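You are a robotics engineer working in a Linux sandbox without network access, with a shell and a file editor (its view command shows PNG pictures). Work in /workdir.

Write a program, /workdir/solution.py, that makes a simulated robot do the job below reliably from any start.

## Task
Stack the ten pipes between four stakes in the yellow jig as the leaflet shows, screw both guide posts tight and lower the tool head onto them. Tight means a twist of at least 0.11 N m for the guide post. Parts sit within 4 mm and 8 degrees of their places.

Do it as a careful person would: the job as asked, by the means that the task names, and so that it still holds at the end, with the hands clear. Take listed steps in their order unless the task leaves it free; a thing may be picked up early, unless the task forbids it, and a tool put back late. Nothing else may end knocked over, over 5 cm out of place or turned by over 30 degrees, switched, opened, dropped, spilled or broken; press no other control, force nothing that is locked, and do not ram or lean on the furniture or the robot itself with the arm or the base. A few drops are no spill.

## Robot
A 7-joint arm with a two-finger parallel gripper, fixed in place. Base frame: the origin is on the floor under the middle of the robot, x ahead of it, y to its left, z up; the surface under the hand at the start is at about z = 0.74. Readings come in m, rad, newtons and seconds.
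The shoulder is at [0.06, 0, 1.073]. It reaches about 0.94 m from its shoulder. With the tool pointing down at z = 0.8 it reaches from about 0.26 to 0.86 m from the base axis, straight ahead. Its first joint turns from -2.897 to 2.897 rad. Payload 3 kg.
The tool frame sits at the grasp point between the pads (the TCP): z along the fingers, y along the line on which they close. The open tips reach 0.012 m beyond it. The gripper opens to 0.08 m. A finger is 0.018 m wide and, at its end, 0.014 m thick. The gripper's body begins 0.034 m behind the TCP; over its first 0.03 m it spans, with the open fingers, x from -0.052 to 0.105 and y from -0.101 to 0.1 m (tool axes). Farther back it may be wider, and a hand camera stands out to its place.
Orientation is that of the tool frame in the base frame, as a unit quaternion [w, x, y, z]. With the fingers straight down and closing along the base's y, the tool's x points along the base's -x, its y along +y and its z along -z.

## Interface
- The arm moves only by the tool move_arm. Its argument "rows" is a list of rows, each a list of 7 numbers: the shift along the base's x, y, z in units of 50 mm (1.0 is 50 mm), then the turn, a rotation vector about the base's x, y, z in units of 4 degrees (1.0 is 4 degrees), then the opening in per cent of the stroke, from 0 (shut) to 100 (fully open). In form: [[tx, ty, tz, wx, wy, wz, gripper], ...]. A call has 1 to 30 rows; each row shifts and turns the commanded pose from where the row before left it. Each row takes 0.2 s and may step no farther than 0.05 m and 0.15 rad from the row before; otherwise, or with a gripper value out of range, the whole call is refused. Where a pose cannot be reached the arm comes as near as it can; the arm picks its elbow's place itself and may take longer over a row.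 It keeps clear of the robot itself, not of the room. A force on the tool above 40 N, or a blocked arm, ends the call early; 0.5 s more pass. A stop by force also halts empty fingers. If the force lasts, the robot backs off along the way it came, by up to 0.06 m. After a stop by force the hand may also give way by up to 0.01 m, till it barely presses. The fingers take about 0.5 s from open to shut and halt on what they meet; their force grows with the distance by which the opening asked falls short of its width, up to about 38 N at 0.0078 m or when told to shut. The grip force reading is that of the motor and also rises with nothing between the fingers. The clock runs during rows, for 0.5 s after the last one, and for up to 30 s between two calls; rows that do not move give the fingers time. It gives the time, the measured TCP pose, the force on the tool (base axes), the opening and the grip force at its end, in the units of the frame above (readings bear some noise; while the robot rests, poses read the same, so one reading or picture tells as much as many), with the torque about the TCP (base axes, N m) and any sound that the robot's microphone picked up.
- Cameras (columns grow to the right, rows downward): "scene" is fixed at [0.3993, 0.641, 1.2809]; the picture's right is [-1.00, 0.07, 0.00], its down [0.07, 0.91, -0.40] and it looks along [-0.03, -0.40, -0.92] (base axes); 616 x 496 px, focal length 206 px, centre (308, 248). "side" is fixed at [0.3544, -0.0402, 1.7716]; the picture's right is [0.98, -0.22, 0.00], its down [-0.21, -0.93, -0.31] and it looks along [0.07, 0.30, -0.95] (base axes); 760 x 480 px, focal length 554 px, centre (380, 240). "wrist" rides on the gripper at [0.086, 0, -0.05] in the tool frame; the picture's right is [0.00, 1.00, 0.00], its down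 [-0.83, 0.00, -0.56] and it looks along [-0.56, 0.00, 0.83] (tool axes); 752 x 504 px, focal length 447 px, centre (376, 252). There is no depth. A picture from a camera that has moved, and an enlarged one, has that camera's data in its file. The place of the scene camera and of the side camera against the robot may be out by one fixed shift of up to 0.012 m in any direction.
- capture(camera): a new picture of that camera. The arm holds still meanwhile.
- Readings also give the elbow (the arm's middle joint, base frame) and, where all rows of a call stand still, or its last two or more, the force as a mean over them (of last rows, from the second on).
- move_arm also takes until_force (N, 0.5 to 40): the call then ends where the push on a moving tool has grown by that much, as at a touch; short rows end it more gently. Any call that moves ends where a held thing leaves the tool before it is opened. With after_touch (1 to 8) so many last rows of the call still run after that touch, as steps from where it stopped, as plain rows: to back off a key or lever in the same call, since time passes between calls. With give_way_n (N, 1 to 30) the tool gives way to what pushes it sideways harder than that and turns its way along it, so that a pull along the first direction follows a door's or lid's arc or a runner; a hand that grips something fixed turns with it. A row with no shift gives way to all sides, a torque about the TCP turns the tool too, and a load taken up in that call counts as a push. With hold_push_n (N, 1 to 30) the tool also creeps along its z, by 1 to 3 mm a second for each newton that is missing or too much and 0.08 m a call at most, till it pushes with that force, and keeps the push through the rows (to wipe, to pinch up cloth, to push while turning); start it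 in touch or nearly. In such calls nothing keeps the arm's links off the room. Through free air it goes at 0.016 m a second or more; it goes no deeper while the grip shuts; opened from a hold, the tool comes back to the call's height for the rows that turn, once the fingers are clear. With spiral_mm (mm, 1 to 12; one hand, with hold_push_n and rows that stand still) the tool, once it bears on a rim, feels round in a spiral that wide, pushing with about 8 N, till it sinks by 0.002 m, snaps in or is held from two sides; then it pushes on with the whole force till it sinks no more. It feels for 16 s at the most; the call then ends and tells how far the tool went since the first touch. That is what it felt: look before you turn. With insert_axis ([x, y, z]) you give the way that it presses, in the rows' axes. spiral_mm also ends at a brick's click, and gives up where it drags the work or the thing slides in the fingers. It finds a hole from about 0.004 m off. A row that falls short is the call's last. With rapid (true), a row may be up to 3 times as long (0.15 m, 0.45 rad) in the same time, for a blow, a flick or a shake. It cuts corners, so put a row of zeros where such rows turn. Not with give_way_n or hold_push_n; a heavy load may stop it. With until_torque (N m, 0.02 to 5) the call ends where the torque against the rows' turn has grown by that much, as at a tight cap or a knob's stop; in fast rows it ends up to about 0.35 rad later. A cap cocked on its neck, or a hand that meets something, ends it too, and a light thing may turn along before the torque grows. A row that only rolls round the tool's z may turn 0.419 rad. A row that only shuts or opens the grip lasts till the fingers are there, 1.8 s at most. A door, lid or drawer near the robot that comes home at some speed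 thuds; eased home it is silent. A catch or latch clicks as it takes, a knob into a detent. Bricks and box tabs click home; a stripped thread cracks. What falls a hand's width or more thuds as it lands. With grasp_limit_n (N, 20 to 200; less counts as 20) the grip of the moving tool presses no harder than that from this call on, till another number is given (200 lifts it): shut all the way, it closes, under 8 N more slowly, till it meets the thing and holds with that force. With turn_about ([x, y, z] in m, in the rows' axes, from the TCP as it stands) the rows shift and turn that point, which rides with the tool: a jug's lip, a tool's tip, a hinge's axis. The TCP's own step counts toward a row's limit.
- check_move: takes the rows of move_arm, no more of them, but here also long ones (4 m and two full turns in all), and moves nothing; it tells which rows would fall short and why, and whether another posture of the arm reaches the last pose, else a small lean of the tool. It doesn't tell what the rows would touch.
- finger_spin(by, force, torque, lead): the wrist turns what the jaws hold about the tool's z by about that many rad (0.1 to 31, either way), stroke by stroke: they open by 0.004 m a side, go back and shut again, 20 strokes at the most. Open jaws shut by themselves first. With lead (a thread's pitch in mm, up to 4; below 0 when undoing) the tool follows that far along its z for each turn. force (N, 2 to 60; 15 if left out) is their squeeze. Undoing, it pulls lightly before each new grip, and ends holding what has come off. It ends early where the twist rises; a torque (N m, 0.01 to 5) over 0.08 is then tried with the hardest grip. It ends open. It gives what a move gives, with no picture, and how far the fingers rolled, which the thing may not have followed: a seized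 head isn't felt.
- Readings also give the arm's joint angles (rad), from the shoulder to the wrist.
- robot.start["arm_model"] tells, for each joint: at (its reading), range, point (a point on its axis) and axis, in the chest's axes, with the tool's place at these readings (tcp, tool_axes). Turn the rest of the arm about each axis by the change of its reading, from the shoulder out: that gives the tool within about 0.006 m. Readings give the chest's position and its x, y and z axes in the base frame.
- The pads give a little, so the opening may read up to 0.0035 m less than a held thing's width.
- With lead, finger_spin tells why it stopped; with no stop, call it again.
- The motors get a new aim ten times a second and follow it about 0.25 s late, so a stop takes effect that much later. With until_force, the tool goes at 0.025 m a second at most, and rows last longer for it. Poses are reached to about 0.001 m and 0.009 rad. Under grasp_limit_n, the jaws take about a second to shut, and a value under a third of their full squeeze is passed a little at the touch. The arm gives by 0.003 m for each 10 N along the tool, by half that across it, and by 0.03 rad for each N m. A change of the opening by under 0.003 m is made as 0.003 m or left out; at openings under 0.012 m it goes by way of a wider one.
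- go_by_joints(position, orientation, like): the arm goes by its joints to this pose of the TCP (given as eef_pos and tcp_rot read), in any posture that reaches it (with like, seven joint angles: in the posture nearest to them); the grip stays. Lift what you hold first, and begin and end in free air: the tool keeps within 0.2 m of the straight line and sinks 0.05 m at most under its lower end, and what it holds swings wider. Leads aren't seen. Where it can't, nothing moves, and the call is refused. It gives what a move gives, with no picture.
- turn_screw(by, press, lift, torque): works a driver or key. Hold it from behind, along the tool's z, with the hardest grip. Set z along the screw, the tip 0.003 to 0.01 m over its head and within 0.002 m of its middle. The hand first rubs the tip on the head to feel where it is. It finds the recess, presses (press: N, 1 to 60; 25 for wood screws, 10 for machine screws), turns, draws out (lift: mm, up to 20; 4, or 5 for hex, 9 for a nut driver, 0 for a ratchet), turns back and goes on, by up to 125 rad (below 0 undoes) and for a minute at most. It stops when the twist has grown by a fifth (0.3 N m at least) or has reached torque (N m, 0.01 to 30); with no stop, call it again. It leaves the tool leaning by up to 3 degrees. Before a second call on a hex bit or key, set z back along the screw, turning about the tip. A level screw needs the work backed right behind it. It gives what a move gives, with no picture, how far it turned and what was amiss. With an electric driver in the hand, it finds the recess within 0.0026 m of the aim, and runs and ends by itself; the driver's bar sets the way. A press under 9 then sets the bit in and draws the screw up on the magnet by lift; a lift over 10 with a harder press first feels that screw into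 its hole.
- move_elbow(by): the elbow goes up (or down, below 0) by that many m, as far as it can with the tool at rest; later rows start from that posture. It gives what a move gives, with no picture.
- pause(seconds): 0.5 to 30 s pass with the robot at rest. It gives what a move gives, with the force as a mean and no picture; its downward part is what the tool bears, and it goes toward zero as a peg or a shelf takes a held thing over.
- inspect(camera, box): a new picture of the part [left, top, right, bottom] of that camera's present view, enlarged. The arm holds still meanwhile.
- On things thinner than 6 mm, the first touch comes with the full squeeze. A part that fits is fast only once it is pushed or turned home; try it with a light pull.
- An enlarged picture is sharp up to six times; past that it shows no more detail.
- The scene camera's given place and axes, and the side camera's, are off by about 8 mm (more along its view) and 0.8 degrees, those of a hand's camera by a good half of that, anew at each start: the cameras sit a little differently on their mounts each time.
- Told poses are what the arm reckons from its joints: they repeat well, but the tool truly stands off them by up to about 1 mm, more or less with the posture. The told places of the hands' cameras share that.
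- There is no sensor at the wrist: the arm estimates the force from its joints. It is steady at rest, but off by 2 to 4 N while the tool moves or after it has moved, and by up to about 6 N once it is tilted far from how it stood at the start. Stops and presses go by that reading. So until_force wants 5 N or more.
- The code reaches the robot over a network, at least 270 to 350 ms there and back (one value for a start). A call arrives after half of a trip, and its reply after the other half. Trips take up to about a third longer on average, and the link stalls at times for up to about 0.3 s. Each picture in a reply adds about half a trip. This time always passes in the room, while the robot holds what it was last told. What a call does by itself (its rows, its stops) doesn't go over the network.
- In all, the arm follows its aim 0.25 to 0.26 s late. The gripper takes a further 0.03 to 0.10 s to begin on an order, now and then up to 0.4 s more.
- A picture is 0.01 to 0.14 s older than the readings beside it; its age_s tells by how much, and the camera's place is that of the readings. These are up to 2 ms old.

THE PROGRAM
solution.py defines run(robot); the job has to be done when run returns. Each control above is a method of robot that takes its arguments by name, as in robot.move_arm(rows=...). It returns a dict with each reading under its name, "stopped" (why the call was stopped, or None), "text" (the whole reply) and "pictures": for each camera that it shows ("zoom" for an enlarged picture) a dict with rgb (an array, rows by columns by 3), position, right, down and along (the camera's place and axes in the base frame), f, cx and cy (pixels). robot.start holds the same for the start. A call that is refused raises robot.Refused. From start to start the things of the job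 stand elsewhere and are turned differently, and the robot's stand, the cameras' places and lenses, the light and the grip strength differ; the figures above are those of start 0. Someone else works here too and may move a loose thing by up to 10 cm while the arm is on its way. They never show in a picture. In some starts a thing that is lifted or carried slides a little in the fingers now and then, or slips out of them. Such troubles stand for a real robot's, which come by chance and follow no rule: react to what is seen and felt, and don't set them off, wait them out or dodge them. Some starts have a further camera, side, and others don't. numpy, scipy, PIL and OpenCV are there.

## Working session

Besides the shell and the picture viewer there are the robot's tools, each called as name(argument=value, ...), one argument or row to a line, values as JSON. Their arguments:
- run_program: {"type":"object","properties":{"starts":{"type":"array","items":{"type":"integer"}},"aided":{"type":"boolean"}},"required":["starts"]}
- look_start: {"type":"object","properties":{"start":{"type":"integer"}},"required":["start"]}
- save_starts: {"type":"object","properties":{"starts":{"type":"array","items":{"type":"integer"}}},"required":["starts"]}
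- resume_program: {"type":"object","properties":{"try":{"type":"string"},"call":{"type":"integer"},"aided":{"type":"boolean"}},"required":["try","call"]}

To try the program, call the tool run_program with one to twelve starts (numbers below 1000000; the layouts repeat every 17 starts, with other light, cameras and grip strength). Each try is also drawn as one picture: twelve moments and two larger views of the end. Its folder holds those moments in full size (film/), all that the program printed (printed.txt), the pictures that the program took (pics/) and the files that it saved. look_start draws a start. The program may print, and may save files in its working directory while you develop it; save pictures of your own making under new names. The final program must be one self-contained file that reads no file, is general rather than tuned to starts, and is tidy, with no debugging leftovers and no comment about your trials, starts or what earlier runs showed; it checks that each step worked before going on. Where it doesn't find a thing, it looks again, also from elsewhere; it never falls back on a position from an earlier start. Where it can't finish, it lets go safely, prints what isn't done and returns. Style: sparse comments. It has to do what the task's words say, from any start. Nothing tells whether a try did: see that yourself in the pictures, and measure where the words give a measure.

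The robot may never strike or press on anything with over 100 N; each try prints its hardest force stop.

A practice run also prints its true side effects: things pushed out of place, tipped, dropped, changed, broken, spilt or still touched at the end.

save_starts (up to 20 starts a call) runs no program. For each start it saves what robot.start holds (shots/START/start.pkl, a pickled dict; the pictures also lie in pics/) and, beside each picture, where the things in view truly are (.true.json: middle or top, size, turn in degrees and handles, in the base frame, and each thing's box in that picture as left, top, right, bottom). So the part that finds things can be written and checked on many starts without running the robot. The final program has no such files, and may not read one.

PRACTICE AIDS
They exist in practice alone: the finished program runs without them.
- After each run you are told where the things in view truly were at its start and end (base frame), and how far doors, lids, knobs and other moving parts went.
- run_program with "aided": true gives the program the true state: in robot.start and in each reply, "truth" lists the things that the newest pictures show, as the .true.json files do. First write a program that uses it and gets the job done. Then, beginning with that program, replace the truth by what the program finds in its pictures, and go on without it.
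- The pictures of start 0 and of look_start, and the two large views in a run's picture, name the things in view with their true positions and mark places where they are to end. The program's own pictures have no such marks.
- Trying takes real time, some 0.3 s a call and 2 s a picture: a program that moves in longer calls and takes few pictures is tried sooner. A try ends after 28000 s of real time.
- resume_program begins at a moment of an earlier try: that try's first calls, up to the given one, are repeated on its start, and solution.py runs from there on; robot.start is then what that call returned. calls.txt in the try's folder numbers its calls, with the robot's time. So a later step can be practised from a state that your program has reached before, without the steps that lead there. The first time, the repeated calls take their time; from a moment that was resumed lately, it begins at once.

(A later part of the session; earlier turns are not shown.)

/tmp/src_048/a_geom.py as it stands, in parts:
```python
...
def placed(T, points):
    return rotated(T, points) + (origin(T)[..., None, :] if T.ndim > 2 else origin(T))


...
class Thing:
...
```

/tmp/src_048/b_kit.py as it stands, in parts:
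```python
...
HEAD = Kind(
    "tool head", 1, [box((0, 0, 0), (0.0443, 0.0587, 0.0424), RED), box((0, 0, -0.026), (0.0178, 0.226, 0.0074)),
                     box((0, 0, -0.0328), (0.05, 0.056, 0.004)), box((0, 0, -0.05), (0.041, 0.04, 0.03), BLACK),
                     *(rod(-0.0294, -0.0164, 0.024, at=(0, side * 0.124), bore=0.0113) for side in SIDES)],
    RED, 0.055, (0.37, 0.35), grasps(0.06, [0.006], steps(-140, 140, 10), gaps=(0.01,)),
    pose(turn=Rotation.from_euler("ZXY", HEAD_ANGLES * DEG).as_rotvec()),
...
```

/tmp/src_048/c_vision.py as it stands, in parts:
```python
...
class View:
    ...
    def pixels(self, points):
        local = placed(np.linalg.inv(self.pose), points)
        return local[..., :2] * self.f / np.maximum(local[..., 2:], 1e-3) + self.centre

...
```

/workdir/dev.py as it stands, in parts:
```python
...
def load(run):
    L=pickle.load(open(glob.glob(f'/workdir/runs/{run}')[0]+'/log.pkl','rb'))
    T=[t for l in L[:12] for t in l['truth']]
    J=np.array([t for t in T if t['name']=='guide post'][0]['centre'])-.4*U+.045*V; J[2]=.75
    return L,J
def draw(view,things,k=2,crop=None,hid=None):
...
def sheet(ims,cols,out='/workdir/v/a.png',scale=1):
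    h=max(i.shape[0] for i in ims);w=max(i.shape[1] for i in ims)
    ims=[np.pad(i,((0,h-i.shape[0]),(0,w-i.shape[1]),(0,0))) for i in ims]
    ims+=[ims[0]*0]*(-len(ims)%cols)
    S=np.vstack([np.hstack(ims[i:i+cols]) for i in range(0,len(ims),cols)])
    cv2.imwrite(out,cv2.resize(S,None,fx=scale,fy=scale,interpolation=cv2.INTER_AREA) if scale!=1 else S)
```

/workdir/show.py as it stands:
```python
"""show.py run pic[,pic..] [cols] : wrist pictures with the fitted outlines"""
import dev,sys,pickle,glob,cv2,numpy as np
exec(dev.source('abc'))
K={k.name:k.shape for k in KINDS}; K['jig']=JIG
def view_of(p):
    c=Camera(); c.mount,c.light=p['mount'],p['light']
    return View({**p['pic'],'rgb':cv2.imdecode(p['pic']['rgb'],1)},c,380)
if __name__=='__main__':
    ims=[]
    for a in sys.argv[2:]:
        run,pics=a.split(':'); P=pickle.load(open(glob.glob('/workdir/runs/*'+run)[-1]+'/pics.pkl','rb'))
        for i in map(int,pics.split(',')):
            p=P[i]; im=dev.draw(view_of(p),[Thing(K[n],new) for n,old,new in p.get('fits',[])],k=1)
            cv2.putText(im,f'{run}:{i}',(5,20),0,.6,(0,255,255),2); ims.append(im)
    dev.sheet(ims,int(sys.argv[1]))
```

run_program(
  starts=[701,702,703,704,705,706,707,708,709,710,711,712],
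  aided=true,
)

```text
start 701: the program ran to its end; ended at 932 s after 346 calls; force stops 0; side effects: none; picture: runs/051_start701/film.png
truly, at the start (base frame, m): short pipe middle [0.239, 0.45, 0.771], turned 45.0 degrees; short pipe middle [0.61, 0.079, 0.771], turned 45.0 degrees; short pipe middle [0.282, 0.497, 0.771], turned 45.0 degrees; short pipe middle [0.651, 0.128, 0.771], turned 45.0 degrees; short pipe middle [0.324, 0.545, 0.771], turned 45.0 degrees; short pipe middle [0.697, 0.172, 0.771], turned 45.0 degrees; short pipe middle [0.372, 0.588, 0.771], turned 45.0 degrees; short pipe middle [0.74, 0.22, 0.771], turned 45.0 degrees; short pipe middle [0.415, 0.636, 0.771], turned 45.0 degrees; short pipe middle [0.792, 0.259, 0.771], turned 45.0 degrees; blue stake middle [0.172, 0.582, 0.783], turned -45.0 degrees; blue stake middle [0.21, 0.62, 0.783], turned -45.0 degrees; blue stake middle [0.249, 0.659, 0.783], turned -45.0 degrees; blue stake middle [0.288, 0.698, 0.783], turned -45.0 degrees; red tool head middle [0.386, 0.279, 0.783], turned -45.0 degrees; guide post middle [0.764, 0.042, 0.854], turned -45.0 degrees
truly, at the end (base frame, m): short pipe middle [0.554, 0.316, 0.79], turned -45.0 degrees; short pipe middle [0.527, 0.343, 0.79], turned -45.0 degrees; short pipe middle [0.5, 0.372, 0.79], turned -45.0 degrees; short pipe middle [0.471, 0.398, 0.79], turned -45.0 degrees; short pipe middle [0.54, 0.329, 0.818], turned -45.0 degrees; short pipe middle [0.513, 0.357, 0.818], turned -45.0 degrees; short pipe middle [0.485, 0.384, 0.818], turned -45.0 degrees; short pipe middle [0.527, 0.343, 0.845], turned -45.0 degrees; short pipe middle [0.499, 0.37, 0.845], turned -45.0 degrees; short pipe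 middle [0.513, 0.357, 0.873], turned -45.0 degrees; blue stake middle [0.603, 0.33, 0.789], turned -60.0 degrees; blue stake middle [0.486, 0.448, 0.789], turned -45.0 degrees; blue stake middle [0.54, 0.267, 0.789], turned -60.0 degrees; blue stake middle [0.422, 0.384, 0.789], turned -77.0 degrees; red tool head middle [0.513, 0.357, 0.94], turned -45.0 degrees; guide post middle [0.425, 0.445, 0.862], turned 0.0 degrees
['Done: the stack is built, the posts are tight, the', '10 pipe 1.8 4 stake 0.9 1 head 0.3 1 post 0.7'] [1.6 0.9 0.6]

start 702: the program ran to its end; ended at 909 s after 343 calls; force stops 0; side effects: none; picture: runs/051_start702/film.png
truly, at the start (base frame, m): short pipe middle [0.239, 0.52, 0.771], turned 45.0 degrees; short pipe middle [0.61, 0.15, 0.771], turned 45.0 degrees; short pipe middle [0.282, 0.568, 0.771], turned 45.0 degrees; short pipe middle [0.651, 0.199, 0.771], turned 45.0 degrees; short pipe middle [0.324, 0.616, 0.771], turned 45.0 degrees; short pipe middle [0.697, 0.243, 0.771], turned 45.0 degrees; short pipe middle [0.372, 0.659, 0.771], turned 45.0 degrees; short pipe middle [0.74, 0.291, 0.771], turned 45.0 degrees; short pipe middle [0.415, 0.707, 0.771], turned 45.0 degrees; short pipe middle [0.792, 0.33, 0.771], turned 45.0 degrees; blue stake middle [0.171, 0.652, 0.783], turned -45.0 degrees; blue stake middle [0.21, 0.691, 0.783], turned -45.0 degrees; blue stake middle [0.249, 0.73, 0.783], turned -45.0 degrees; blue stake middle [0.288, 0.769, 0.783], turned -45.0 degrees; red tool head middle [0.412, 0.288, 0.783], turned -23.0 degrees; guide post middle [0.764, 0.113, 0.854], turned -45.0 degrees
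truly, at the end (base frame, m): short pipe middle [0.526, 0.414, 0.791], turned -45.0 degrees; short pipe middle [0.554, 0.387, 0.79], turned -45.0 degrees; short pipe middle [0.471, 0.469, 0.79], turned -45.0 degrees; short pipe middle [0.498, 0.441, 0.791], turned -45.0 degrees; short pipe middle [0.513, 0.428, 0.818], turned -45.0 degrees; short pipe middle [0.54, 0.4, 0.818], turned -45.0 degrees; short pipe middle [0.526, 0.414, 0.845], turned -45.0 degrees; short pipe middle [0.485, 0.455, 0.818], turned -45.0 degrees; short pipe middle [0.512, 0.428, 0.872], turned -45.0 degrees; short pipe middle [0.499, 0.441, 0.845], turned -45.0 degrees; blue stake middle [0.603, 0.401, 0.789], turned -60.0 degrees; blue stake middle [0.486, 0.519, 0.789], turned -44.0 degrees; blue stake middle [0.539, 0.338, 0.789], turned -60.0 degrees; blue stake middle [0.422, 0.455, 0.789], turned -45.0 degrees; red tool head middle [0.512, 0.428, 0.94], turned -45.0 degrees; guide post middle [0.425, 0.515, 0.862], turned 1.0 degrees
['Done: the stack is built, the posts are tight, the', '10 pipe 1.7 4 stake 1.2 1 head 1.0 1 post 0.5'] [1.4 0.7 0.4]

start 703: the program ran to its end; ended at 887 s after 345 calls; force stops 0; side effects: none; picture: runs/051_start703/film.png
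truly, at the start (base frame, m): short pipe middle [0.204, 0.485, 0.771], turned 45.0 degrees; short pipe middle [0.574, 0.114, 0.771], turned 45.0 degrees; short pipe middle [0.247, 0.532, 0.771], turned 45.0 degrees; short pipe middle [0.616, 0.163, 0.771], turned 45.0 degrees; short pipe middle [0.289, 0.581, 0.771], turned 45.0 degrees; short pipe middle [0.662, 0.208, 0.771], turned 45.0 degrees; short pipe middle [0.337, 0.624, 0.771], turned 45.0 degrees; short pipe middle [0.705, 0.256, 0.771], turned 45.0 degrees; short pipe middle [0.379, 0.671, 0.771], turned 45.0 degrees; short pipe middle [0.757, 0.294, 0.771], turned 45.0 degrees; blue stake middle [0.136, 0.617, 0.783], turned -45.0 degrees; blue stake middle [0.175, 0.656, 0.783], turned -45.0 degrees; blue stake middle [0.214, 0.695, 0.783], turned -45.0 degrees; blue stake middle [0.253, 0.734, 0.783], turned -45.0 degrees; red tool head middle [0.395, 0.301, 0.783], turned -48.0 degrees; guide post middle [0.728, 0.078, 0.854], turned -45.0 degrees
truly, at the end (base frame, m): short pipe middle [0.491, 0.379, 0.79], turned -45.0 degrees; short pipe middle [0.519, 0.352, 0.791], turned -45.0 degrees; short pipe middle [0.436, 0.433, 0.79], turned -45.0 degrees; short pipe middle [0.463, 0.406, 0.79], turned -45.0 degrees; short pipe middle [0.478, 0.393, 0.818], turned -45.0 degrees; short pipe middle [0.506, 0.366, 0.818], turned -45.0 degrees; short pipe middle [0.492, 0.38, 0.845], turned -45.0 degrees; short pipe middle [0.45, 0.42, 0.818], turned -45.0 degrees; short pipe middle [0.478, 0.393, 0.873], turned -45.0 degrees; short pipe middle [0.464, 0.406, 0.845], turned -45.0 degrees; blue stake middle [0.568, 0.366, 0.789], turned -60.0 degrees; blue stake middle [0.451, 0.483, 0.789], turned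 -45.0 degrees; blue stake middle [0.504, 0.302, 0.789], turned -75.0 degrees; blue stake middle [0.387, 0.42, 0.789], turned -75.0 degrees; red tool head middle [0.478, 0.393, 0.94], turned -45.0 degrees; guide post middle [0.39, 0.48, 0.862], turned 15.0 degrees
['Done: the stack is built, the posts are tight, the', '10 pipe 1.8 4 stake 0.9 1 head 1.1 1 post 0.8'] [1.5 0.9 0.6]

start 704: the program ran to its end; ended at 909 s after 342 calls; force stops 1, the hardest at 40 N; side effects: none; picture: runs/051_start704/film.png
truly, at the start (base frame, m): short pipe middle [0.239, 0.52, 0.771], turned 45.0 degrees; short pipe middle [0.61, 0.15, 0.771], turned 45.0 degrees; short pipe middle [0.282, 0.568, 0.771], turned 45.0 degrees; short pipe middle [0.651, 0.199, 0.771], turned 45.0 degrees; short pipe middle [0.324, 0.616, 0.771], turned 45.0 degrees; short pipe middle [0.697, 0.243, 0.771], turned 45.0 degrees; short pipe middle [0.372, 0.659, 0.771], turned 45.0 degrees; short pipe middle [0.74, 0.291, 0.771], turned 45.0 degrees; short pipe middle [0.415, 0.707, 0.771], turned 45.0 degrees; short pipe middle [0.792, 0.329, 0.771], turned 45.0 degrees; blue stake middle [0.172, 0.652, 0.783], turned -45.0 degrees; blue stake middle [0.211, 0.691, 0.783], turned -45.0 degrees; blue stake middle [0.249, 0.73, 0.783], turned -45.0 degrees; blue stake middle [0.288, 0.769, 0.783], turned -45.0 degrees; red tool head middle [0.428, 0.324, 0.783], turned -41.0 degrees; guide post middle [0.764, 0.113, 0.854], turned -45.0 degrees
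truly, at the end (base frame, m): short pipe middle [0.553, 0.385, 0.79], turned -45.0 degrees; short pipe middle [0.527, 0.414, 0.79], turned -45.0 degrees; short pipe middle [0.499, 0.441, 0.791], turned -45.0 degrees; short pipe middle [0.471, 0.468, 0.79], turned -45.0 degrees; short pipe middle [0.539, 0.399, 0.818], turned -45.0 degrees; short pipe middle [0.513, 0.428, 0.818], turned -45.0 degrees; short pipe middle [0.485, 0.455, 0.818], turned -45.0 degrees; short pipe middle [0.526, 0.413, 0.845], turned -45.0 degrees; short pipe middle [0.5, 0.442, 0.845], turned -45.0 degrees; short pipe middle [0.513, 0.428, 0.872], turned -45.0 degrees; blue stake middle [0.603, 0.401, 0.789], turned -60.0 degrees; blue stake middle [0.486, 0.518, 0.789], turned -45.0 degrees; blue stake middle [0.54, 0.337, 0.789], turned -75.0 degrees; blue stake middle [0.422, 0.455, 0.789], turned -15.0 degrees; red tool head middle [0.513, 0.428, 0.94], turned -45.0 degrees; guide post middle [0.425, 0.515, 0.862], turned 1.0 degrees
["HARD guide post ['until_force'] [124.   1. 194.]", 'Done: the stack is built, the posts are tight, the', '10 pipe 1.9 4 stake 0.7 1 head 0.3 1 post 0.5'] [1.2 0.7 0.8]

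start 705: the program ran to its end; ended at 901 s after 349 calls; force stops 0; side effects: none; picture: runs/051_start705/film.png
truly, at the start (base frame, m): short pipe middle [0.168, 0.52, 0.771], turned 45.0 degrees; short pipe middle [0.539, 0.15, 0.771], turned 45.0 degrees; short pipe middle [0.212, 0.568, 0.771], turned 45.0 degrees; short pipe middle [0.58, 0.199, 0.771], turned 45.0 degrees; short pipe middle [0.254, 0.616, 0.771], turned 45.0 degrees; short pipe middle [0.626, 0.243, 0.771], turned 45.0 degrees; short pipe middle [0.301, 0.659, 0.771], turned 45.0 degrees; short pipe middle [0.669, 0.291, 0.771], turned 45.0 degrees; short pipe middle [0.344, 0.707, 0.771], turned 45.0 degrees; short pipe middle [0.721, 0.33, 0.771], turned 45.0 degrees; blue stake middle [0.101, 0.652, 0.783], turned -45.0 degrees; blue stake middle [0.14, 0.691, 0.783], turned -45.0 degrees; blue stake middle [0.179, 0.73, 0.783], turned -45.0 degrees; blue stake middle [0.217, 0.769, 0.783], turned -45.0 degrees; red tool head middle [0.326, 0.331, 0.783], turned -49.0 degrees; guide post middle [0.693, 0.113, 0.854], turned -45.0 degrees
truly, at the end (base frame, m): short pipe middle [0.457, 0.415, 0.79], turned -45.0 degrees; short pipe middle [0.483, 0.387, 0.79], turned -45.0 degrees; short pipe middle [0.401, 0.469, 0.79], turned -45.0 degrees; short pipe middle [0.428, 0.441, 0.79], turned -45.0 degrees; short pipe middle [0.469, 0.4, 0.818], turned -45.0 degrees; short pipe middle [0.442, 0.428, 0.818], turned -45.0 degrees; short pipe middle [0.456, 0.414, 0.845], turned -45.0 degrees; short pipe middle [0.414, 0.455, 0.818], turned -45.0 degrees; short pipe middle [0.442, 0.428, 0.872], turned -45.0 degrees; short pipe middle [0.428, 0.441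, 0.845], turned -45.0 degrees; blue stake middle [0.533, 0.401, 0.789], turned -45.0 degrees; blue stake middle [0.415, 0.519, 0.789], turned -30.0 degrees; blue stake middle [0.469, 0.337, 0.789], turned -45.0 degrees; blue stake middle [0.351, 0.455, 0.789], turned -29.0 degrees; red tool head middle [0.442, 0.428, 0.94], turned -45.0 degrees; guide post middle [0.354, 0.515, 0.862], turned 1.0 degrees
['push True False 0.0', 'Done: the stack is built, the posts are tight, the', '10 pipe 1.7 4 stake 0.8 1 head 0.3 1 post 0.5'] [1.6 0.8 0.5]

start 706: the program ran to its end; ended at 924 s after 343 calls; force stops 0; side effects: none; picture: runs/051_start706/film.png
truly, at the start (base frame, m): short pipe middle [0.274, 0.485, 0.771], turned 45.0 degrees; short pipe middle [0.645, 0.114, 0.771], turned 45.0 degrees; short pipe middle [0.318, 0.532, 0.771], turned 45.0 degrees; short pipe middle [0.687, 0.163, 0.771], turned 45.0 degrees; short pipe middle [0.36, 0.581, 0.771], turned 45.0 degrees; short pipe middle [0.732, 0.208, 0.771], turned 45.0 degrees; short pipe middle [0.407, 0.624, 0.771], turned 45.0 degrees; short pipe middle [0.775, 0.255, 0.771], turned 45.0 degrees; short pipe middle [0.45, 0.671, 0.771], turned 45.0 degrees; short pipe middle [0.827, 0.294, 0.771], turned 45.0 degrees; blue stake middle [0.207, 0.617, 0.783], turned -45.0 degrees; blue stake middle [0.246, 0.656, 0.783], turned -45.0 degrees; blue stake middle [0.285, 0.695, 0.783], turned -45.0 degrees; blue stake middle [0.324, 0.734, 0.783], turned -45.0 degrees; red tool head middle [0.468, 0.297, 0.783], turned 148.0 degrees; guide post middle [0.799, 0.078, 0.854], turned -45.0 degrees
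truly, at the end (base frame, m): short pipe middle [0.589, 0.351, 0.79], turned -45.0 degrees; short pipe middle [0.562, 0.379, 0.791], turned -45.0 degrees; short pipe middle [0.535, 0.407, 0.79], turned -45.0 degrees; short pipe middle [0.507, 0.433, 0.79], turned -45.0 degrees; short pipe middle [0.575, 0.365, 0.818], turned -45.0 degrees; short pipe middle [0.549, 0.393, 0.818], turned -45.0 degrees; short pipe middle [0.521, 0.42, 0.818], turned -45.0 degrees; short pipe middle [0.562, 0.378, 0.845], turned -45.0 degrees; short pipe middle [0.534, 0.406, 0.845], turned -45.0 degrees; short pipe middle [0.549, 0.393, 0.873], turned -45.0 degrees; blue stake middle [0.639, 0.366, 0.789], turned -60.0 degrees; blue stake middle [0.522, 0.483, 0.789], turned -45.0 degrees; blue stake middle [0.575, 0.302, 0.789], turned -75.0 degrees; blue stake middle [0.458, 0.419, 0.789], turned -89.0 degrees; red tool head middle [0.548, 0.392, 0.94], turned 135.0 degrees; guide post middle [0.46, 0.48, 0.862], turned 0.0 degrees
['Done: the stack is built, the posts are tight, the', '10 pipe 1.1 4 stake 0.9 1 head 0.7 1 post 0.5'] [1.4 0.6 0.8]

start 707: the program ran to its end; ended at 915 s after 342 calls; force stops 0; side effects: none; picture: runs/051_start707/film.png
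truly, at the start (base frame, m): short pipe middle [0.133, 0.556, 0.771], turned 45.0 degrees; short pipe middle [0.504, 0.185, 0.771], turned 45.0 degrees; short pipe middle [0.176, 0.603, 0.771], turned 45.0 degrees; short pipe middle [0.545, 0.234, 0.771], turned 45.0 degrees; short pipe middle [0.218, 0.652, 0.771], turned 45.0 degrees; short pipe middle [0.591, 0.279, 0.771], turned 45.0 degrees; short pipe middle [0.266, 0.694, 0.771], turned 45.0 degrees; short pipe middle [0.634, 0.326, 0.771], turned 45.0 degrees; short pipe middle [0.309, 0.742, 0.771], turned 45.0 degrees; short pipe middle [0.686, 0.365, 0.771], turned 45.0 degrees; blue stake middle [0.065, 0.688, 0.783], turned -45.0 degrees; blue stake middle [0.104, 0.727, 0.783], turned -45.0 degrees; blue stake middle [0.143, 0.765, 0.783], turned -45.0 degrees; blue stake middle [0.182, 0.804, 0.783], turned -45.0 degrees; red tool head middle [0.31, 0.332, 0.783], turned -43.0 degrees; guide post middle [0.658, 0.148, 0.854], turned -45.0 degrees
truly, at the end (base frame, m): short pipe middle [0.42, 0.449, 0.79], turned -45.0 degrees; short pipe middle [0.447, 0.422, 0.79], turned -45.0 degrees; short pipe middle [0.365, 0.504, 0.791], turned -45.0 degrees; short pipe middle [0.391, 0.475, 0.79], turned -45.0 degrees; short pipe middle [0.406, 0.462, 0.818], turned -45.0 degrees; short pipe middle [0.434, 0.436, 0.818], turned -45.0 degrees; short pipe middle [0.42, 0.449, 0.845], turned -45.0 degrees; short pipe middle [0.379, 0.49, 0.818], turned -45.0 degrees; short pipe middle [0.406, 0.463, 0.873], turned -45.0 degrees; short pipe middle [0.393, 0.477, 0.845], turned -45.0 degrees; blue stake middle [0.497, 0.436, 0.789], turned -45.0 degrees; blue stake middle [0.38, 0.554, 0.789], turned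 -29.0 degrees; blue stake middle [0.434, 0.372, 0.789], turned -45.0 degrees; blue stake middle [0.316, 0.49, 0.789], turned -25.0 degrees; red tool head middle [0.406, 0.463, 0.94], turned -45.0 degrees; guide post middle [0.319, 0.551, 0.862], turned 6.0 degrees
['Done: the stack is built, the posts are tight, the', '10 pipe 2.7 4 stake 0.8 1 head 1.0 1 post 0.7'] [1.2 0.7 0.9]

start 708: the program ran to its end; ended at 912 s after 343 calls; force stops 0; side effects: none; picture: runs/051_start708/film.png
truly, at the start (base frame, m): short pipe middle [0.204, 0.556, 0.771], turned 45.0 degrees; short pipe middle [0.574, 0.185, 0.771], turned 45.0 degrees; short pipe middle [0.247, 0.603, 0.771], turned 45.0 degrees; short pipe middle [0.616, 0.234, 0.771], turned 45.0 degrees; short pipe middle [0.289, 0.652, 0.771], turned 45.0 degrees; short pipe middle [0.662, 0.279, 0.771], turned 45.0 degrees; short pipe middle [0.337, 0.694, 0.771], turned 45.0 degrees; short pipe middle [0.705, 0.326, 0.771], turned 45.0 degrees; short pipe middle [0.38, 0.742, 0.771], turned 45.0 degrees; short pipe middle [0.757, 0.365, 0.771], turned 45.0 degrees; blue stake middle [0.136, 0.688, 0.783], turned -45.0 degrees; blue stake middle [0.175, 0.727, 0.783], turned -45.0 degrees; blue stake middle [0.214, 0.765, 0.783], turned -45.0 degrees; blue stake middle [0.253, 0.804, 0.783], turned -45.0 degrees; red tool head middle [0.381, 0.361, 0.783], turned -44.0 degrees; guide post middle [0.728, 0.148, 0.854], turned -45.0 degrees
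truly, at the end (base frame, m): short pipe middle [0.491, 0.45, 0.79], turned -45.0 degrees; short pipe middle [0.518, 0.422, 0.791], turned -45.0 degrees; short pipe middle [0.436, 0.503, 0.79], turned -45.0 degrees; short pipe middle [0.463, 0.476, 0.79], turned -45.0 degrees; short pipe middle [0.477, 0.463, 0.818], turned -45.0 degrees; short pipe middle [0.505, 0.436, 0.818], turned -45.0 degrees; short pipe middle [0.491, 0.449, 0.845], turned -45.0 degrees; short pipe middle [0.45, 0.49, 0.818], turned -45.0 degrees; short pipe middle [0.477, 0.463, 0.873], turned -45.0 degrees; short pipe middle [0.464, 0.477, 0.845], turned -45.0 degrees; blue stake middle [0.568, 0.436, 0.789], turned -45.0 degrees; blue stake middle [0.45, 0.554, 0.789], turned -30.0 degrees; blue stake middle [0.504, 0.373, 0.789], turned -89.0 degrees; blue stake middle [0.387, 0.49, 0.789], turned -15.0 degrees; red tool head middle [0.477, 0.464, 0.94], turned -45.0 degrees; guide post middle [0.39, 0.551, 0.862], turned 0.0 degrees
['Done: the stack is built, the posts are tight, the', '10 pipe 1.1 4 stake 0.9 1 head 1.3 1 post 1.0'] [1.4 0.5 0.6]

start 709: the program ran to its end; ended at 1037 s after 375 calls; force stops 0; side effects: none; picture: runs/051_start709/film.png
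truly, at the start (base frame, m): short pipe middle [0.31, 0.52, 0.771], turned 45.0 degrees; short pipe middle [0.68, 0.15, 0.771], turned 45.0 degrees; short pipe middle [0.353, 0.568, 0.771], turned 45.0 degrees; short pipe middle [0.722, 0.199, 0.771], turned 45.0 degrees; short pipe middle [0.395, 0.616, 0.771], turned 45.0 degrees; short pipe middle [0.768, 0.243, 0.771], turned 45.0 degrees; short pipe middle [0.443, 0.659, 0.771], turned 45.0 degrees; short pipe middle [0.811, 0.291, 0.771], turned 45.0 degrees; short pipe middle [0.486, 0.707, 0.771], turned 45.0 degrees; short pipe middle [0.863, 0.329, 0.771], turned 45.0 degrees; blue stake middle [0.242, 0.652, 0.783], turned -45.0 degrees; blue stake middle [0.281, 0.691, 0.783], turned -45.0 degrees; blue stake middle [0.32, 0.73, 0.783], turned -45.0 degrees; blue stake middle [0.359, 0.769, 0.783], turned -45.0 degrees; red tool head middle [0.515, 0.333, 0.783], turned 176.0 degrees; guide post middle [0.834, 0.113, 0.854], turned -45.0 degrees
truly, at the end (base frame, m): short pipe middle [0.625, 0.387, 0.79], turned -45.0 degrees; short pipe middle [0.6, 0.417, 0.79], turned -45.0 degrees; short pipe middle [0.573, 0.444, 0.79], turned -45.0 degrees; short pipe middle [0.542, 0.468, 0.79], turned -45.0 degrees; short pipe middle [0.611, 0.4, 0.818], turned -45.0 degrees; short pipe middle [0.585, 0.429, 0.818], turned -45.0 degrees; short pipe middle [0.557, 0.456, 0.818], turned -45.0 degrees; short pipe middle [0.597, 0.414, 0.845], turned -45.0 degrees; short pipe middle [0.57, 0.442, 0.845], turned -45.0 degrees; short pipe middle [0.584, 0.428, 0.872], turned 135.0 degrees; blue stake middle [0.674, 0.401, 0.789], turned -60.0 degrees; blue stake middle [0.557, 0.518, 0.789], turned -45.0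 degrees; blue stake middle [0.61, 0.337, 0.789], turned -75.0 degrees; blue stake middle [0.493, 0.455, 0.789], turned -1.0 degrees; red tool head middle [0.495, 0.349, 0.765], turned 135.0 degrees; guide post middle [0.496, 0.515, 0.862], turned 0.0 degrees
['LOST tool head at [ -10. -154.  218.]', 'push False True 4.1', 'push False True 4.0', 'push False True 4.1', 'push False True 4.0', 'push False True 4.1', 'push False True 4.0', 'push False True 4.1', 'push False True 4.0', 'Stopping: no tool head can be brought to its place', 'Not done: place tool head (1), push pipe home (2)', '10 pipe 4.6 4 stake 0.9 1 head 211.1 1 post 0.8'] [1.2 0.7 0.7]

start 710: the program ran to its end; ended at 893 s after 343 calls; force stops 0; side effects: none; picture: runs/051_start710/film.png
truly, at the start (base frame, m): short pipe middle [0.204, 0.556, 0.771], turned 45.0 degrees; short pipe middle [0.574, 0.185, 0.771], turned 45.0 degrees; short pipe middle [0.247, 0.603, 0.771], turned 45.0 degrees; short pipe middle [0.616, 0.234, 0.771], turned 45.0 degrees; short pipe middle [0.289, 0.652, 0.771], turned 45.0 degrees; short pipe middle [0.662, 0.279, 0.771], turned 45.0 degrees; short pipe middle [0.337, 0.694, 0.771], turned 45.0 degrees; short pipe middle [0.705, 0.326, 0.771], turned 45.0 degrees; short pipe middle [0.379, 0.742, 0.771], turned 45.0 degrees; short pipe middle [0.757, 0.365, 0.771], turned 45.0 degrees; blue stake middle [0.136, 0.688, 0.783], turned -45.0 degrees; blue stake middle [0.175, 0.727, 0.783], turned -45.0 degrees; blue stake middle [0.214, 0.765, 0.783], turned -45.0 degrees; blue stake middle [0.253, 0.804, 0.783], turned -45.0 degrees; red tool head middle [0.384, 0.321, 0.783], turned -47.0 degrees; guide post middle [0.728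, 0.148, 0.854], turned -45.0 degrees
truly, at the end (base frame, m): short pipe middle [0.519, 0.423, 0.791], turned -45.0 degrees; short pipe middle [0.491, 0.45, 0.791], turned -45.0 degrees; short pipe middle [0.464, 0.477, 0.791], turned -45.0 degrees; short pipe middle [0.436, 0.504, 0.79], turned -45.0 degrees; short pipe middle [0.505, 0.436, 0.818], turned -45.0 degrees; short pipe middle [0.477, 0.463, 0.818], turned -45.0 degrees; short pipe middle [0.45, 0.491, 0.818], turned -45.0 degrees; short pipe middle [0.491, 0.45, 0.845], turned -45.0 degrees; short pipe middle [0.463, 0.477, 0.845], turned -45.0 degrees; short pipe middle [0.478, 0.464, 0.873], turned -45.0 degrees; blue stake middle [0.568, 0.436, 0.789], turned -45.0 degrees; blue stake middle [0.45, 0.554, 0.789], turned -30.0 degrees; blue stake middle [0.504, 0.373, 0.789], turned -59.0 degrees; blue stake middle [0.387, 0.49, 0.789], turned -30.0 degrees; red tool head middle [0.477, 0.463, 0.94], turned -45.0 degrees; guide post middle [0.39, 0.551, 0.862], turned 1.0 degrees
['Done: the stack is built, the posts are tight, the', '10 pipe 2.0 4 stake 0.9 1 head 0.3 1 post 1.0'] [1.1 0.8 0.8]

start 711: the program ran to its end; ended at 920 s after 344 calls; force stops 0; side effects: none; picture: runs/051_start711/film.png
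truly, at the start (base frame, m): short pipe middle [0.274, 0.485, 0.771], turned 45.0 degrees; short pipe middle [0.645, 0.114, 0.771], turned 45.0 degrees; short pipe middle [0.318, 0.532, 0.771], turned 45.0 degrees; short pipe middle [0.687, 0.163, 0.771], turned 45.0 degrees; short pipe middle [0.36, 0.581, 0.771], turned 45.0 degrees; short pipe middle [0.732, 0.208, 0.771], turned 45.0 degrees; short pipe middle [0.407, 0.624, 0.771], turned 45.0 degrees; short pipe middle [0.775, 0.255, 0.771], turned 45.0 degrees; short pipe middle [0.45, 0.671, 0.771], turned 45.0 degrees; short pipe middle [0.827, 0.294, 0.771], turned 45.0 degrees; blue stake middle [0.207, 0.617, 0.783], turned -45.0 degrees; blue stake middle [0.246, 0.656, 0.783], turned -45.0 degrees; blue stake middle [0.285, 0.695, 0.783], turned -45.0 degrees; blue stake middle [0.324, 0.734, 0.783], turned -45.0 degrees; red tool head middle [0.46, 0.273, 0.783], turned -51.0 degrees; guide post middle [0.799, 0.078, 0.854], turned -45.0 degrees
truly, at the end (base frame, m): short pipe middle [0.561, 0.378, 0.79], turned -45.0 degrees; short pipe middle [0.59, 0.352, 0.79], turned -45.0 degrees; short pipe middle [0.507, 0.433, 0.791], turned -45.0 degrees; short pipe middle [0.534, 0.405, 0.791], turned -45.0 degrees; short pipe middle [0.549, 0.393, 0.818], turned -45.0 degrees; short pipe middle [0.576, 0.365, 0.818], turned -45.0 degrees; short pipe middle [0.521, 0.42, 0.818], turned -45.0 degrees; short pipe middle [0.562, 0.378, 0.845], turned -45.0 degrees; short pipe middle [0.549, 0.392, 0.872], turned -45.0 degrees; short pipe middle [0.535, 0.406, 0.845], turned -45.0 degrees; blue stake middle [0.639, 0.366, 0.789], turned -60.0 degrees; blue stake middle [0.521, 0.483, 0.789], turned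 -45.0 degrees; blue stake middle [0.575, 0.302, 0.789], turned -60.0 degrees; blue stake middle [0.458, 0.419, 0.789], turned -29.0 degrees; red tool head middle [0.549, 0.393, 0.94], turned -45.0 degrees; guide post middle [0.46, 0.48, 0.862], turned 0.0 degrees
['Done: the stack is built, the posts are tight, the', '10 pipe 1.7 4 stake 0.8 1 head 1.1 1 post 0.5'] [0.9 0.7 0.8]

start 712: the program ran to its end; ended at 902 s after 342 calls; force stops 0; side effects: none; picture: runs/051_start712/film.png
truly, at the start (base frame, m): short pipe middle [0.168, 0.52, 0.771], turned 45.0 degrees; short pipe middle [0.539, 0.15, 0.771], turned 45.0 degrees; short pipe middle [0.212, 0.568, 0.771], turned 45.0 degrees; short pipe middle [0.58, 0.199, 0.771], turned 45.0 degrees; short pipe middle [0.254, 0.616, 0.771], turned 45.0 degrees; short pipe middle [0.626, 0.243, 0.771], turned 45.0 degrees; short pipe middle [0.301, 0.659, 0.771], turned 45.0 degrees; short pipe middle [0.669, 0.291, 0.771], turned 45.0 degrees; short pipe middle [0.344, 0.707, 0.771], turned 45.0 degrees; short pipe middle [0.721, 0.329, 0.771], turned 45.0 degrees; blue stake middle [0.101, 0.652, 0.783], turned -45.0 degrees; blue stake middle [0.14, 0.691, 0.783], turned -45.0 degrees; blue stake middle [0.179, 0.73, 0.783], turned -45.0 degrees; blue stake middle [0.218, 0.769, 0.783], turned -45.0 degrees; red tool head middle [0.354, 0.284, 0.783], turned -48.0 degrees; guide post middle [0.693, 0.113, 0.854], turned -45.0 degrees
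truly, at the end (base frame, m): short pipe middle [0.482, 0.386, 0.79], turned -45.0 degrees; short pipe middle [0.456, 0.414, 0.79], turned -45.0 degrees; short pipe middle [0.428, 0.441, 0.79], turned -45.0 degrees; short pipe middle [0.4, 0.468, 0.79], turned -45.0 degrees; short pipe middle [0.469, 0.4, 0.818], turned -45.0 degrees; short pipe middle [0.442, 0.427, 0.818], turned -45.0 degrees; short pipe middle [0.414, 0.455, 0.818], turned -45.0 degrees; short pipe middle [0.456, 0.414, 0.845], turned -45.0 degrees; short pipe middle [0.428, 0.441, 0.845], turned -45.0 degrees; short pipe middle [0.441, 0.427, 0.872], turned -45.0 degrees; blue stake middle [0.533, 0.401, 0.789], turned -60.0 degrees; blue stake middle [0.415, 0.518, 0.789], turned -30.0 degrees; blue stake middle [0.469, 0.337, 0.789], turned -45.0 degrees; blue stake middle [0.352, 0.454, 0.789], turned -45.0 degrees; red tool head middle [0.442, 0.427, 0.94], turned -45.0 degrees; guide post middle [0.354, 0.515, 0.862], turned 1.0 degrees
['Done: the stack is built, the posts are tight, the', '10 pipe 1.4 4 stake 0.8 1 head 0.7 1 post 0.5'] [1.9 0.9 0.7]
```

```bash
cd /workdir && awk '$1>850' runs/051_start709/log.txt | grep -vE "mouth|align (pipe|stake|guide)" | cut -c1-230 | head -70
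```

```text
 881.4    finger_spin {'by': 30, 'force': 30, 'torque': 0.135, 'lead': 1.5} z 0.9306 F [-0.7, 1.5, 2.7] Tz -0.02 w 0.0257  ['fingers rolled: 18.326', 'strokes: 7']
 901.1    finger_spin {'by': 30, 'force': 30, 'torque': 0.135, 'lead': 1.5} z 0.9308 F [-1.0, 0.9, 1.6] Tz 0.03 w 0.0257 the twist at the wrist rose to the torque asked for ['fingers rolled: 0.209', 'strokes: 2']
 912.1    finger_spin {'by': 1, 'force': 30, 'torque': 0.17, 'lead': 1.5} z 0.9307 F [-1.7, 2.0, 1.5] Tz 0.08 w 0.0257 the twist at the wrist rose to the torque asked for ['fingers rolled: 0.017', 'strokes: 2']
 926.5    finger_spin {'by': 1, 'force': 30, 'torque': 0.21, 'lead': 1.5} z 0.9314 F [-0.1, 1.2, 1.5] Tz -0.03 w 0.0257  ['fingers rolled: 0.995', 'strokes: 2']
 931.7 PLAN tool head 1 0 t 0.0 [ -10. -154.   70.] tilt 0 yaw 6 span 0.436 -> [  0.   0. 228.] tilt 0 yaw 6 span 0.596 g [0. 0. 6.]
 937.3    align tool head 1 pic 68 0.46 moved [-0.3  0.2 -0.1] turn 0.1 err [ 0.2 -0.4 -0.7]
 942.9    move_arm {'until_force': 7.5} z 0.8100 F [-0.5, 0.4, 1.5] Tz -0.09 w 0.0799  
 942.9    feel short 0.5
 944.8    grip 0.0601 30.2 [0.46, 0.41, 0.2, 2.32, -0.2, 0.43, 0.04]
 948.0    move_arm {} z 0.9586 F [0.6, 1.1, 0.9] Tz -0.17 w 0.0 stopped in row 6: the held thing left the tool 
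 948.0 PRINT Looking again: stopped in row 6: the held thing left the tool; the commanded pose is now the measured one.
 952.5    move_arm {'until_force': 15} z 1.0088 F [-0.2, 1.2, 0.0] Tz -0.06 w 0.0079  
 954.7 STACK [ 0.1  4.1  4.  -0.9 -0.2  2.4  1.2 -0.4 -0.4 -0.2] err [['-1.1'], ['-0.5'], ['-0.4'], ['-0.2'], ['-0.6'], ['0.'], ['-0.3'], ['-0.8'], ['-1.3'], ['-1.2']] [ -13. -194.  311.] tilt 16 yaw -0 span 0.373
 972.1 search tool head 1 of 1 views 3 pic 72 t 0.4 [0.48] [ -6. -96.  23.] [0.0, 1.0, -0.03]
 972.1 SQUARE 4.1
 972.1 SQUARE 4.0
 978.9 SQUARE 4.1
 978.9 SQUARE 4.0
 978.9 PLAN tool head 1 0 t 0.1 none
 978.9 PLAN tool head 1 44 t 0.2 none
 978.9 PLAN tool head 1 44 t 0.2 none
1003.3 search tool head 1 of 1 views 3 pic 76 t 0.4 [0.5] [ -7. -97.  23.] [-0.0, 1.0, -0.03]
1003.3 SQUARE 4.1
1003.3 SQUARE 4.0
1003.3 PLAN tool head 1 0 t 0.1 none
1003.3 PLAN tool head 1 44 t 0.2 none
1003.3 PLAN tool head 1 44 t 0.2 none
1024.2 search tool head 1 of 1 views 3 pic 79 t 0.4 [0.5] [ -7. -97.  22.] [0.0, 1.0, -0.04]
1024.2 SQUARE 4.1
1024.2 SQUARE 4.0
1024.2 PLAN tool head 1 0 t 0.1 none
1024.2 PLAN tool head 1 44 t 0.2 none
1024.2 PLAN tool head 1 44 t 0.2 none
1024.2 PRINT Stopping: no tool head can be brought to its place.
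1035.8 PRINT Not done: place tool head (1), push pipe home (2)
1035.8 FRAME [0.5834, 0.4272, 0.7401]
1035.8 END short pipe [0.4 1.  0. ] -45.0 4
1035.8 END short pipe [0.2 4.5 0. ] -45.0 2
1035.8 END short pipe [0.7 4.5 0. ] -45.0 57
1035.8 END short pipe [ 0.6 -0.5  0. ] -45.0 2
1035.8 END short pipe [0.7 0.3 0.4] -45.0 3
1035.8 END short pipe [0.5 2.4 0.4] -45.0 47
1035.8 END short pipe [0.3 1.7 0.4] -45.0 58
1035.8 END short pipe [ 0.2  0.3 -0.2] -45.0 18
1035.8 END short pipe [ 0.   1.  -0.2] -45.0 74
1035.8 END short pipe [ 0.5  1.  -0.8] 135.0 31
1035.8 END blue stake [0.2 0.5 0. ] -60.0 0
1035.8 END blue stake [0.8 0.5 0. ] -45.0 0
1035.8 END blue stake [ 0.2 -0.   0. ] -75.0 0
1035.8 END blue stake [0.  0.7 0. ] -1.0 0
1035.8 END red tool head [  -6.6 -117.8 -175. ] 135.0 92
1035.8 END guide post [0.7 0.3 0. ] 0.0 0
```

View /workdir/runs/051_start709/film.png

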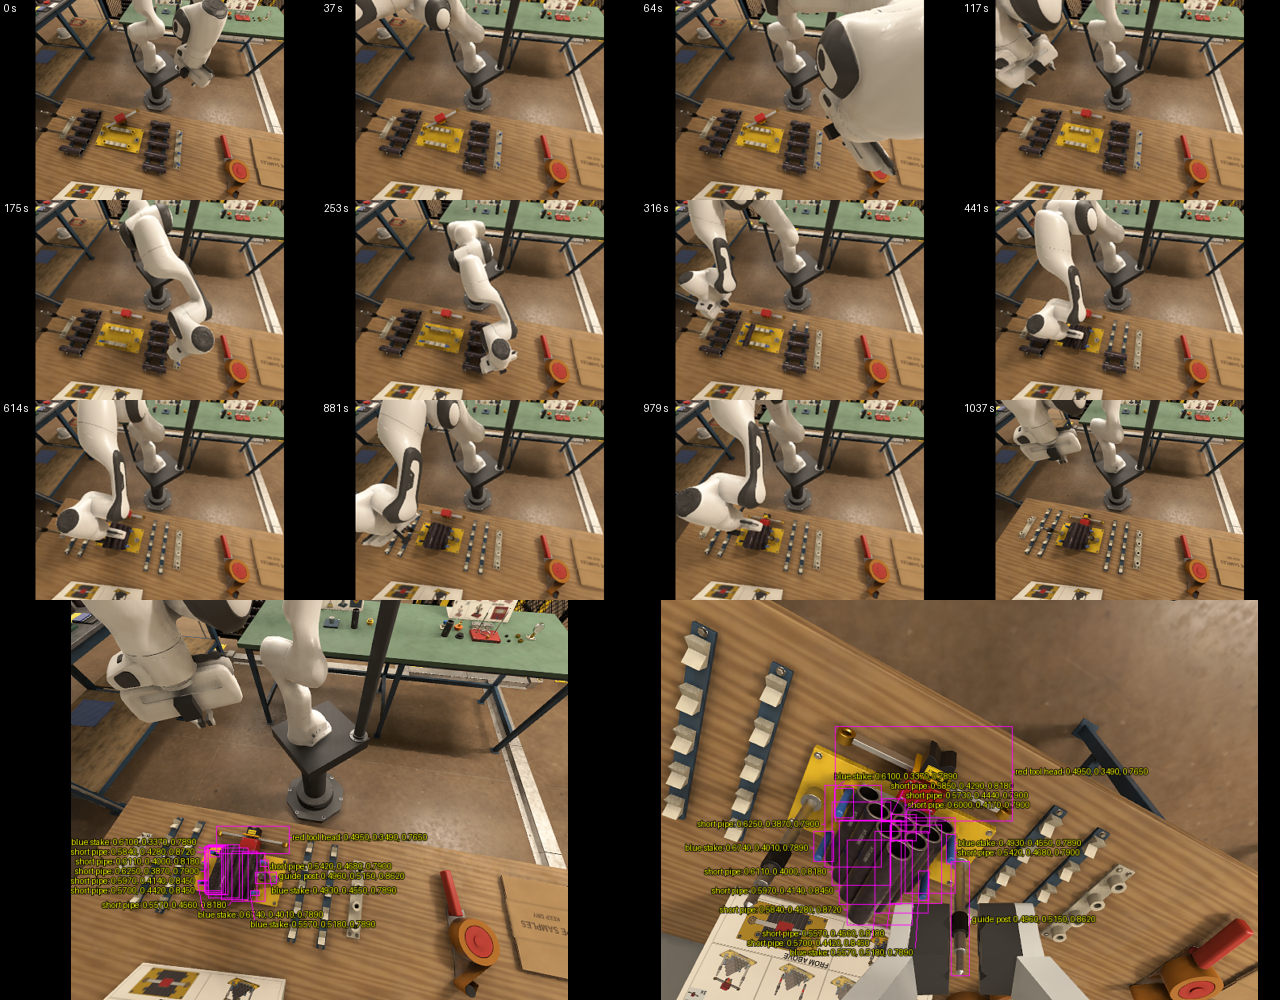

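```bash
cd /workdir && cat > t_z.py <<'E'
from show import *
P=pickle.load(open('runs/051_start709/pics.pkl','rb'))
head=[f for f in P[72]['fits'] if f[0]=='tool head'][-1][2]; ims=[]
for i in (69,70,71,72):
    v=view_of(P[i]); c=v.pixels(placed(head,-0.03*Z)).astype(int); x,y=np.clip(c,(90,70),(660,430))
    ims.append(dev.draw(v,[Thing(HEAD.shape,head)] if i==71 else [],4,(x-90,y-70,x+90,y+70)))
dev.sheet(ims,2)
E
timeout 100 python t_z.py
```

```text
(no output)
```

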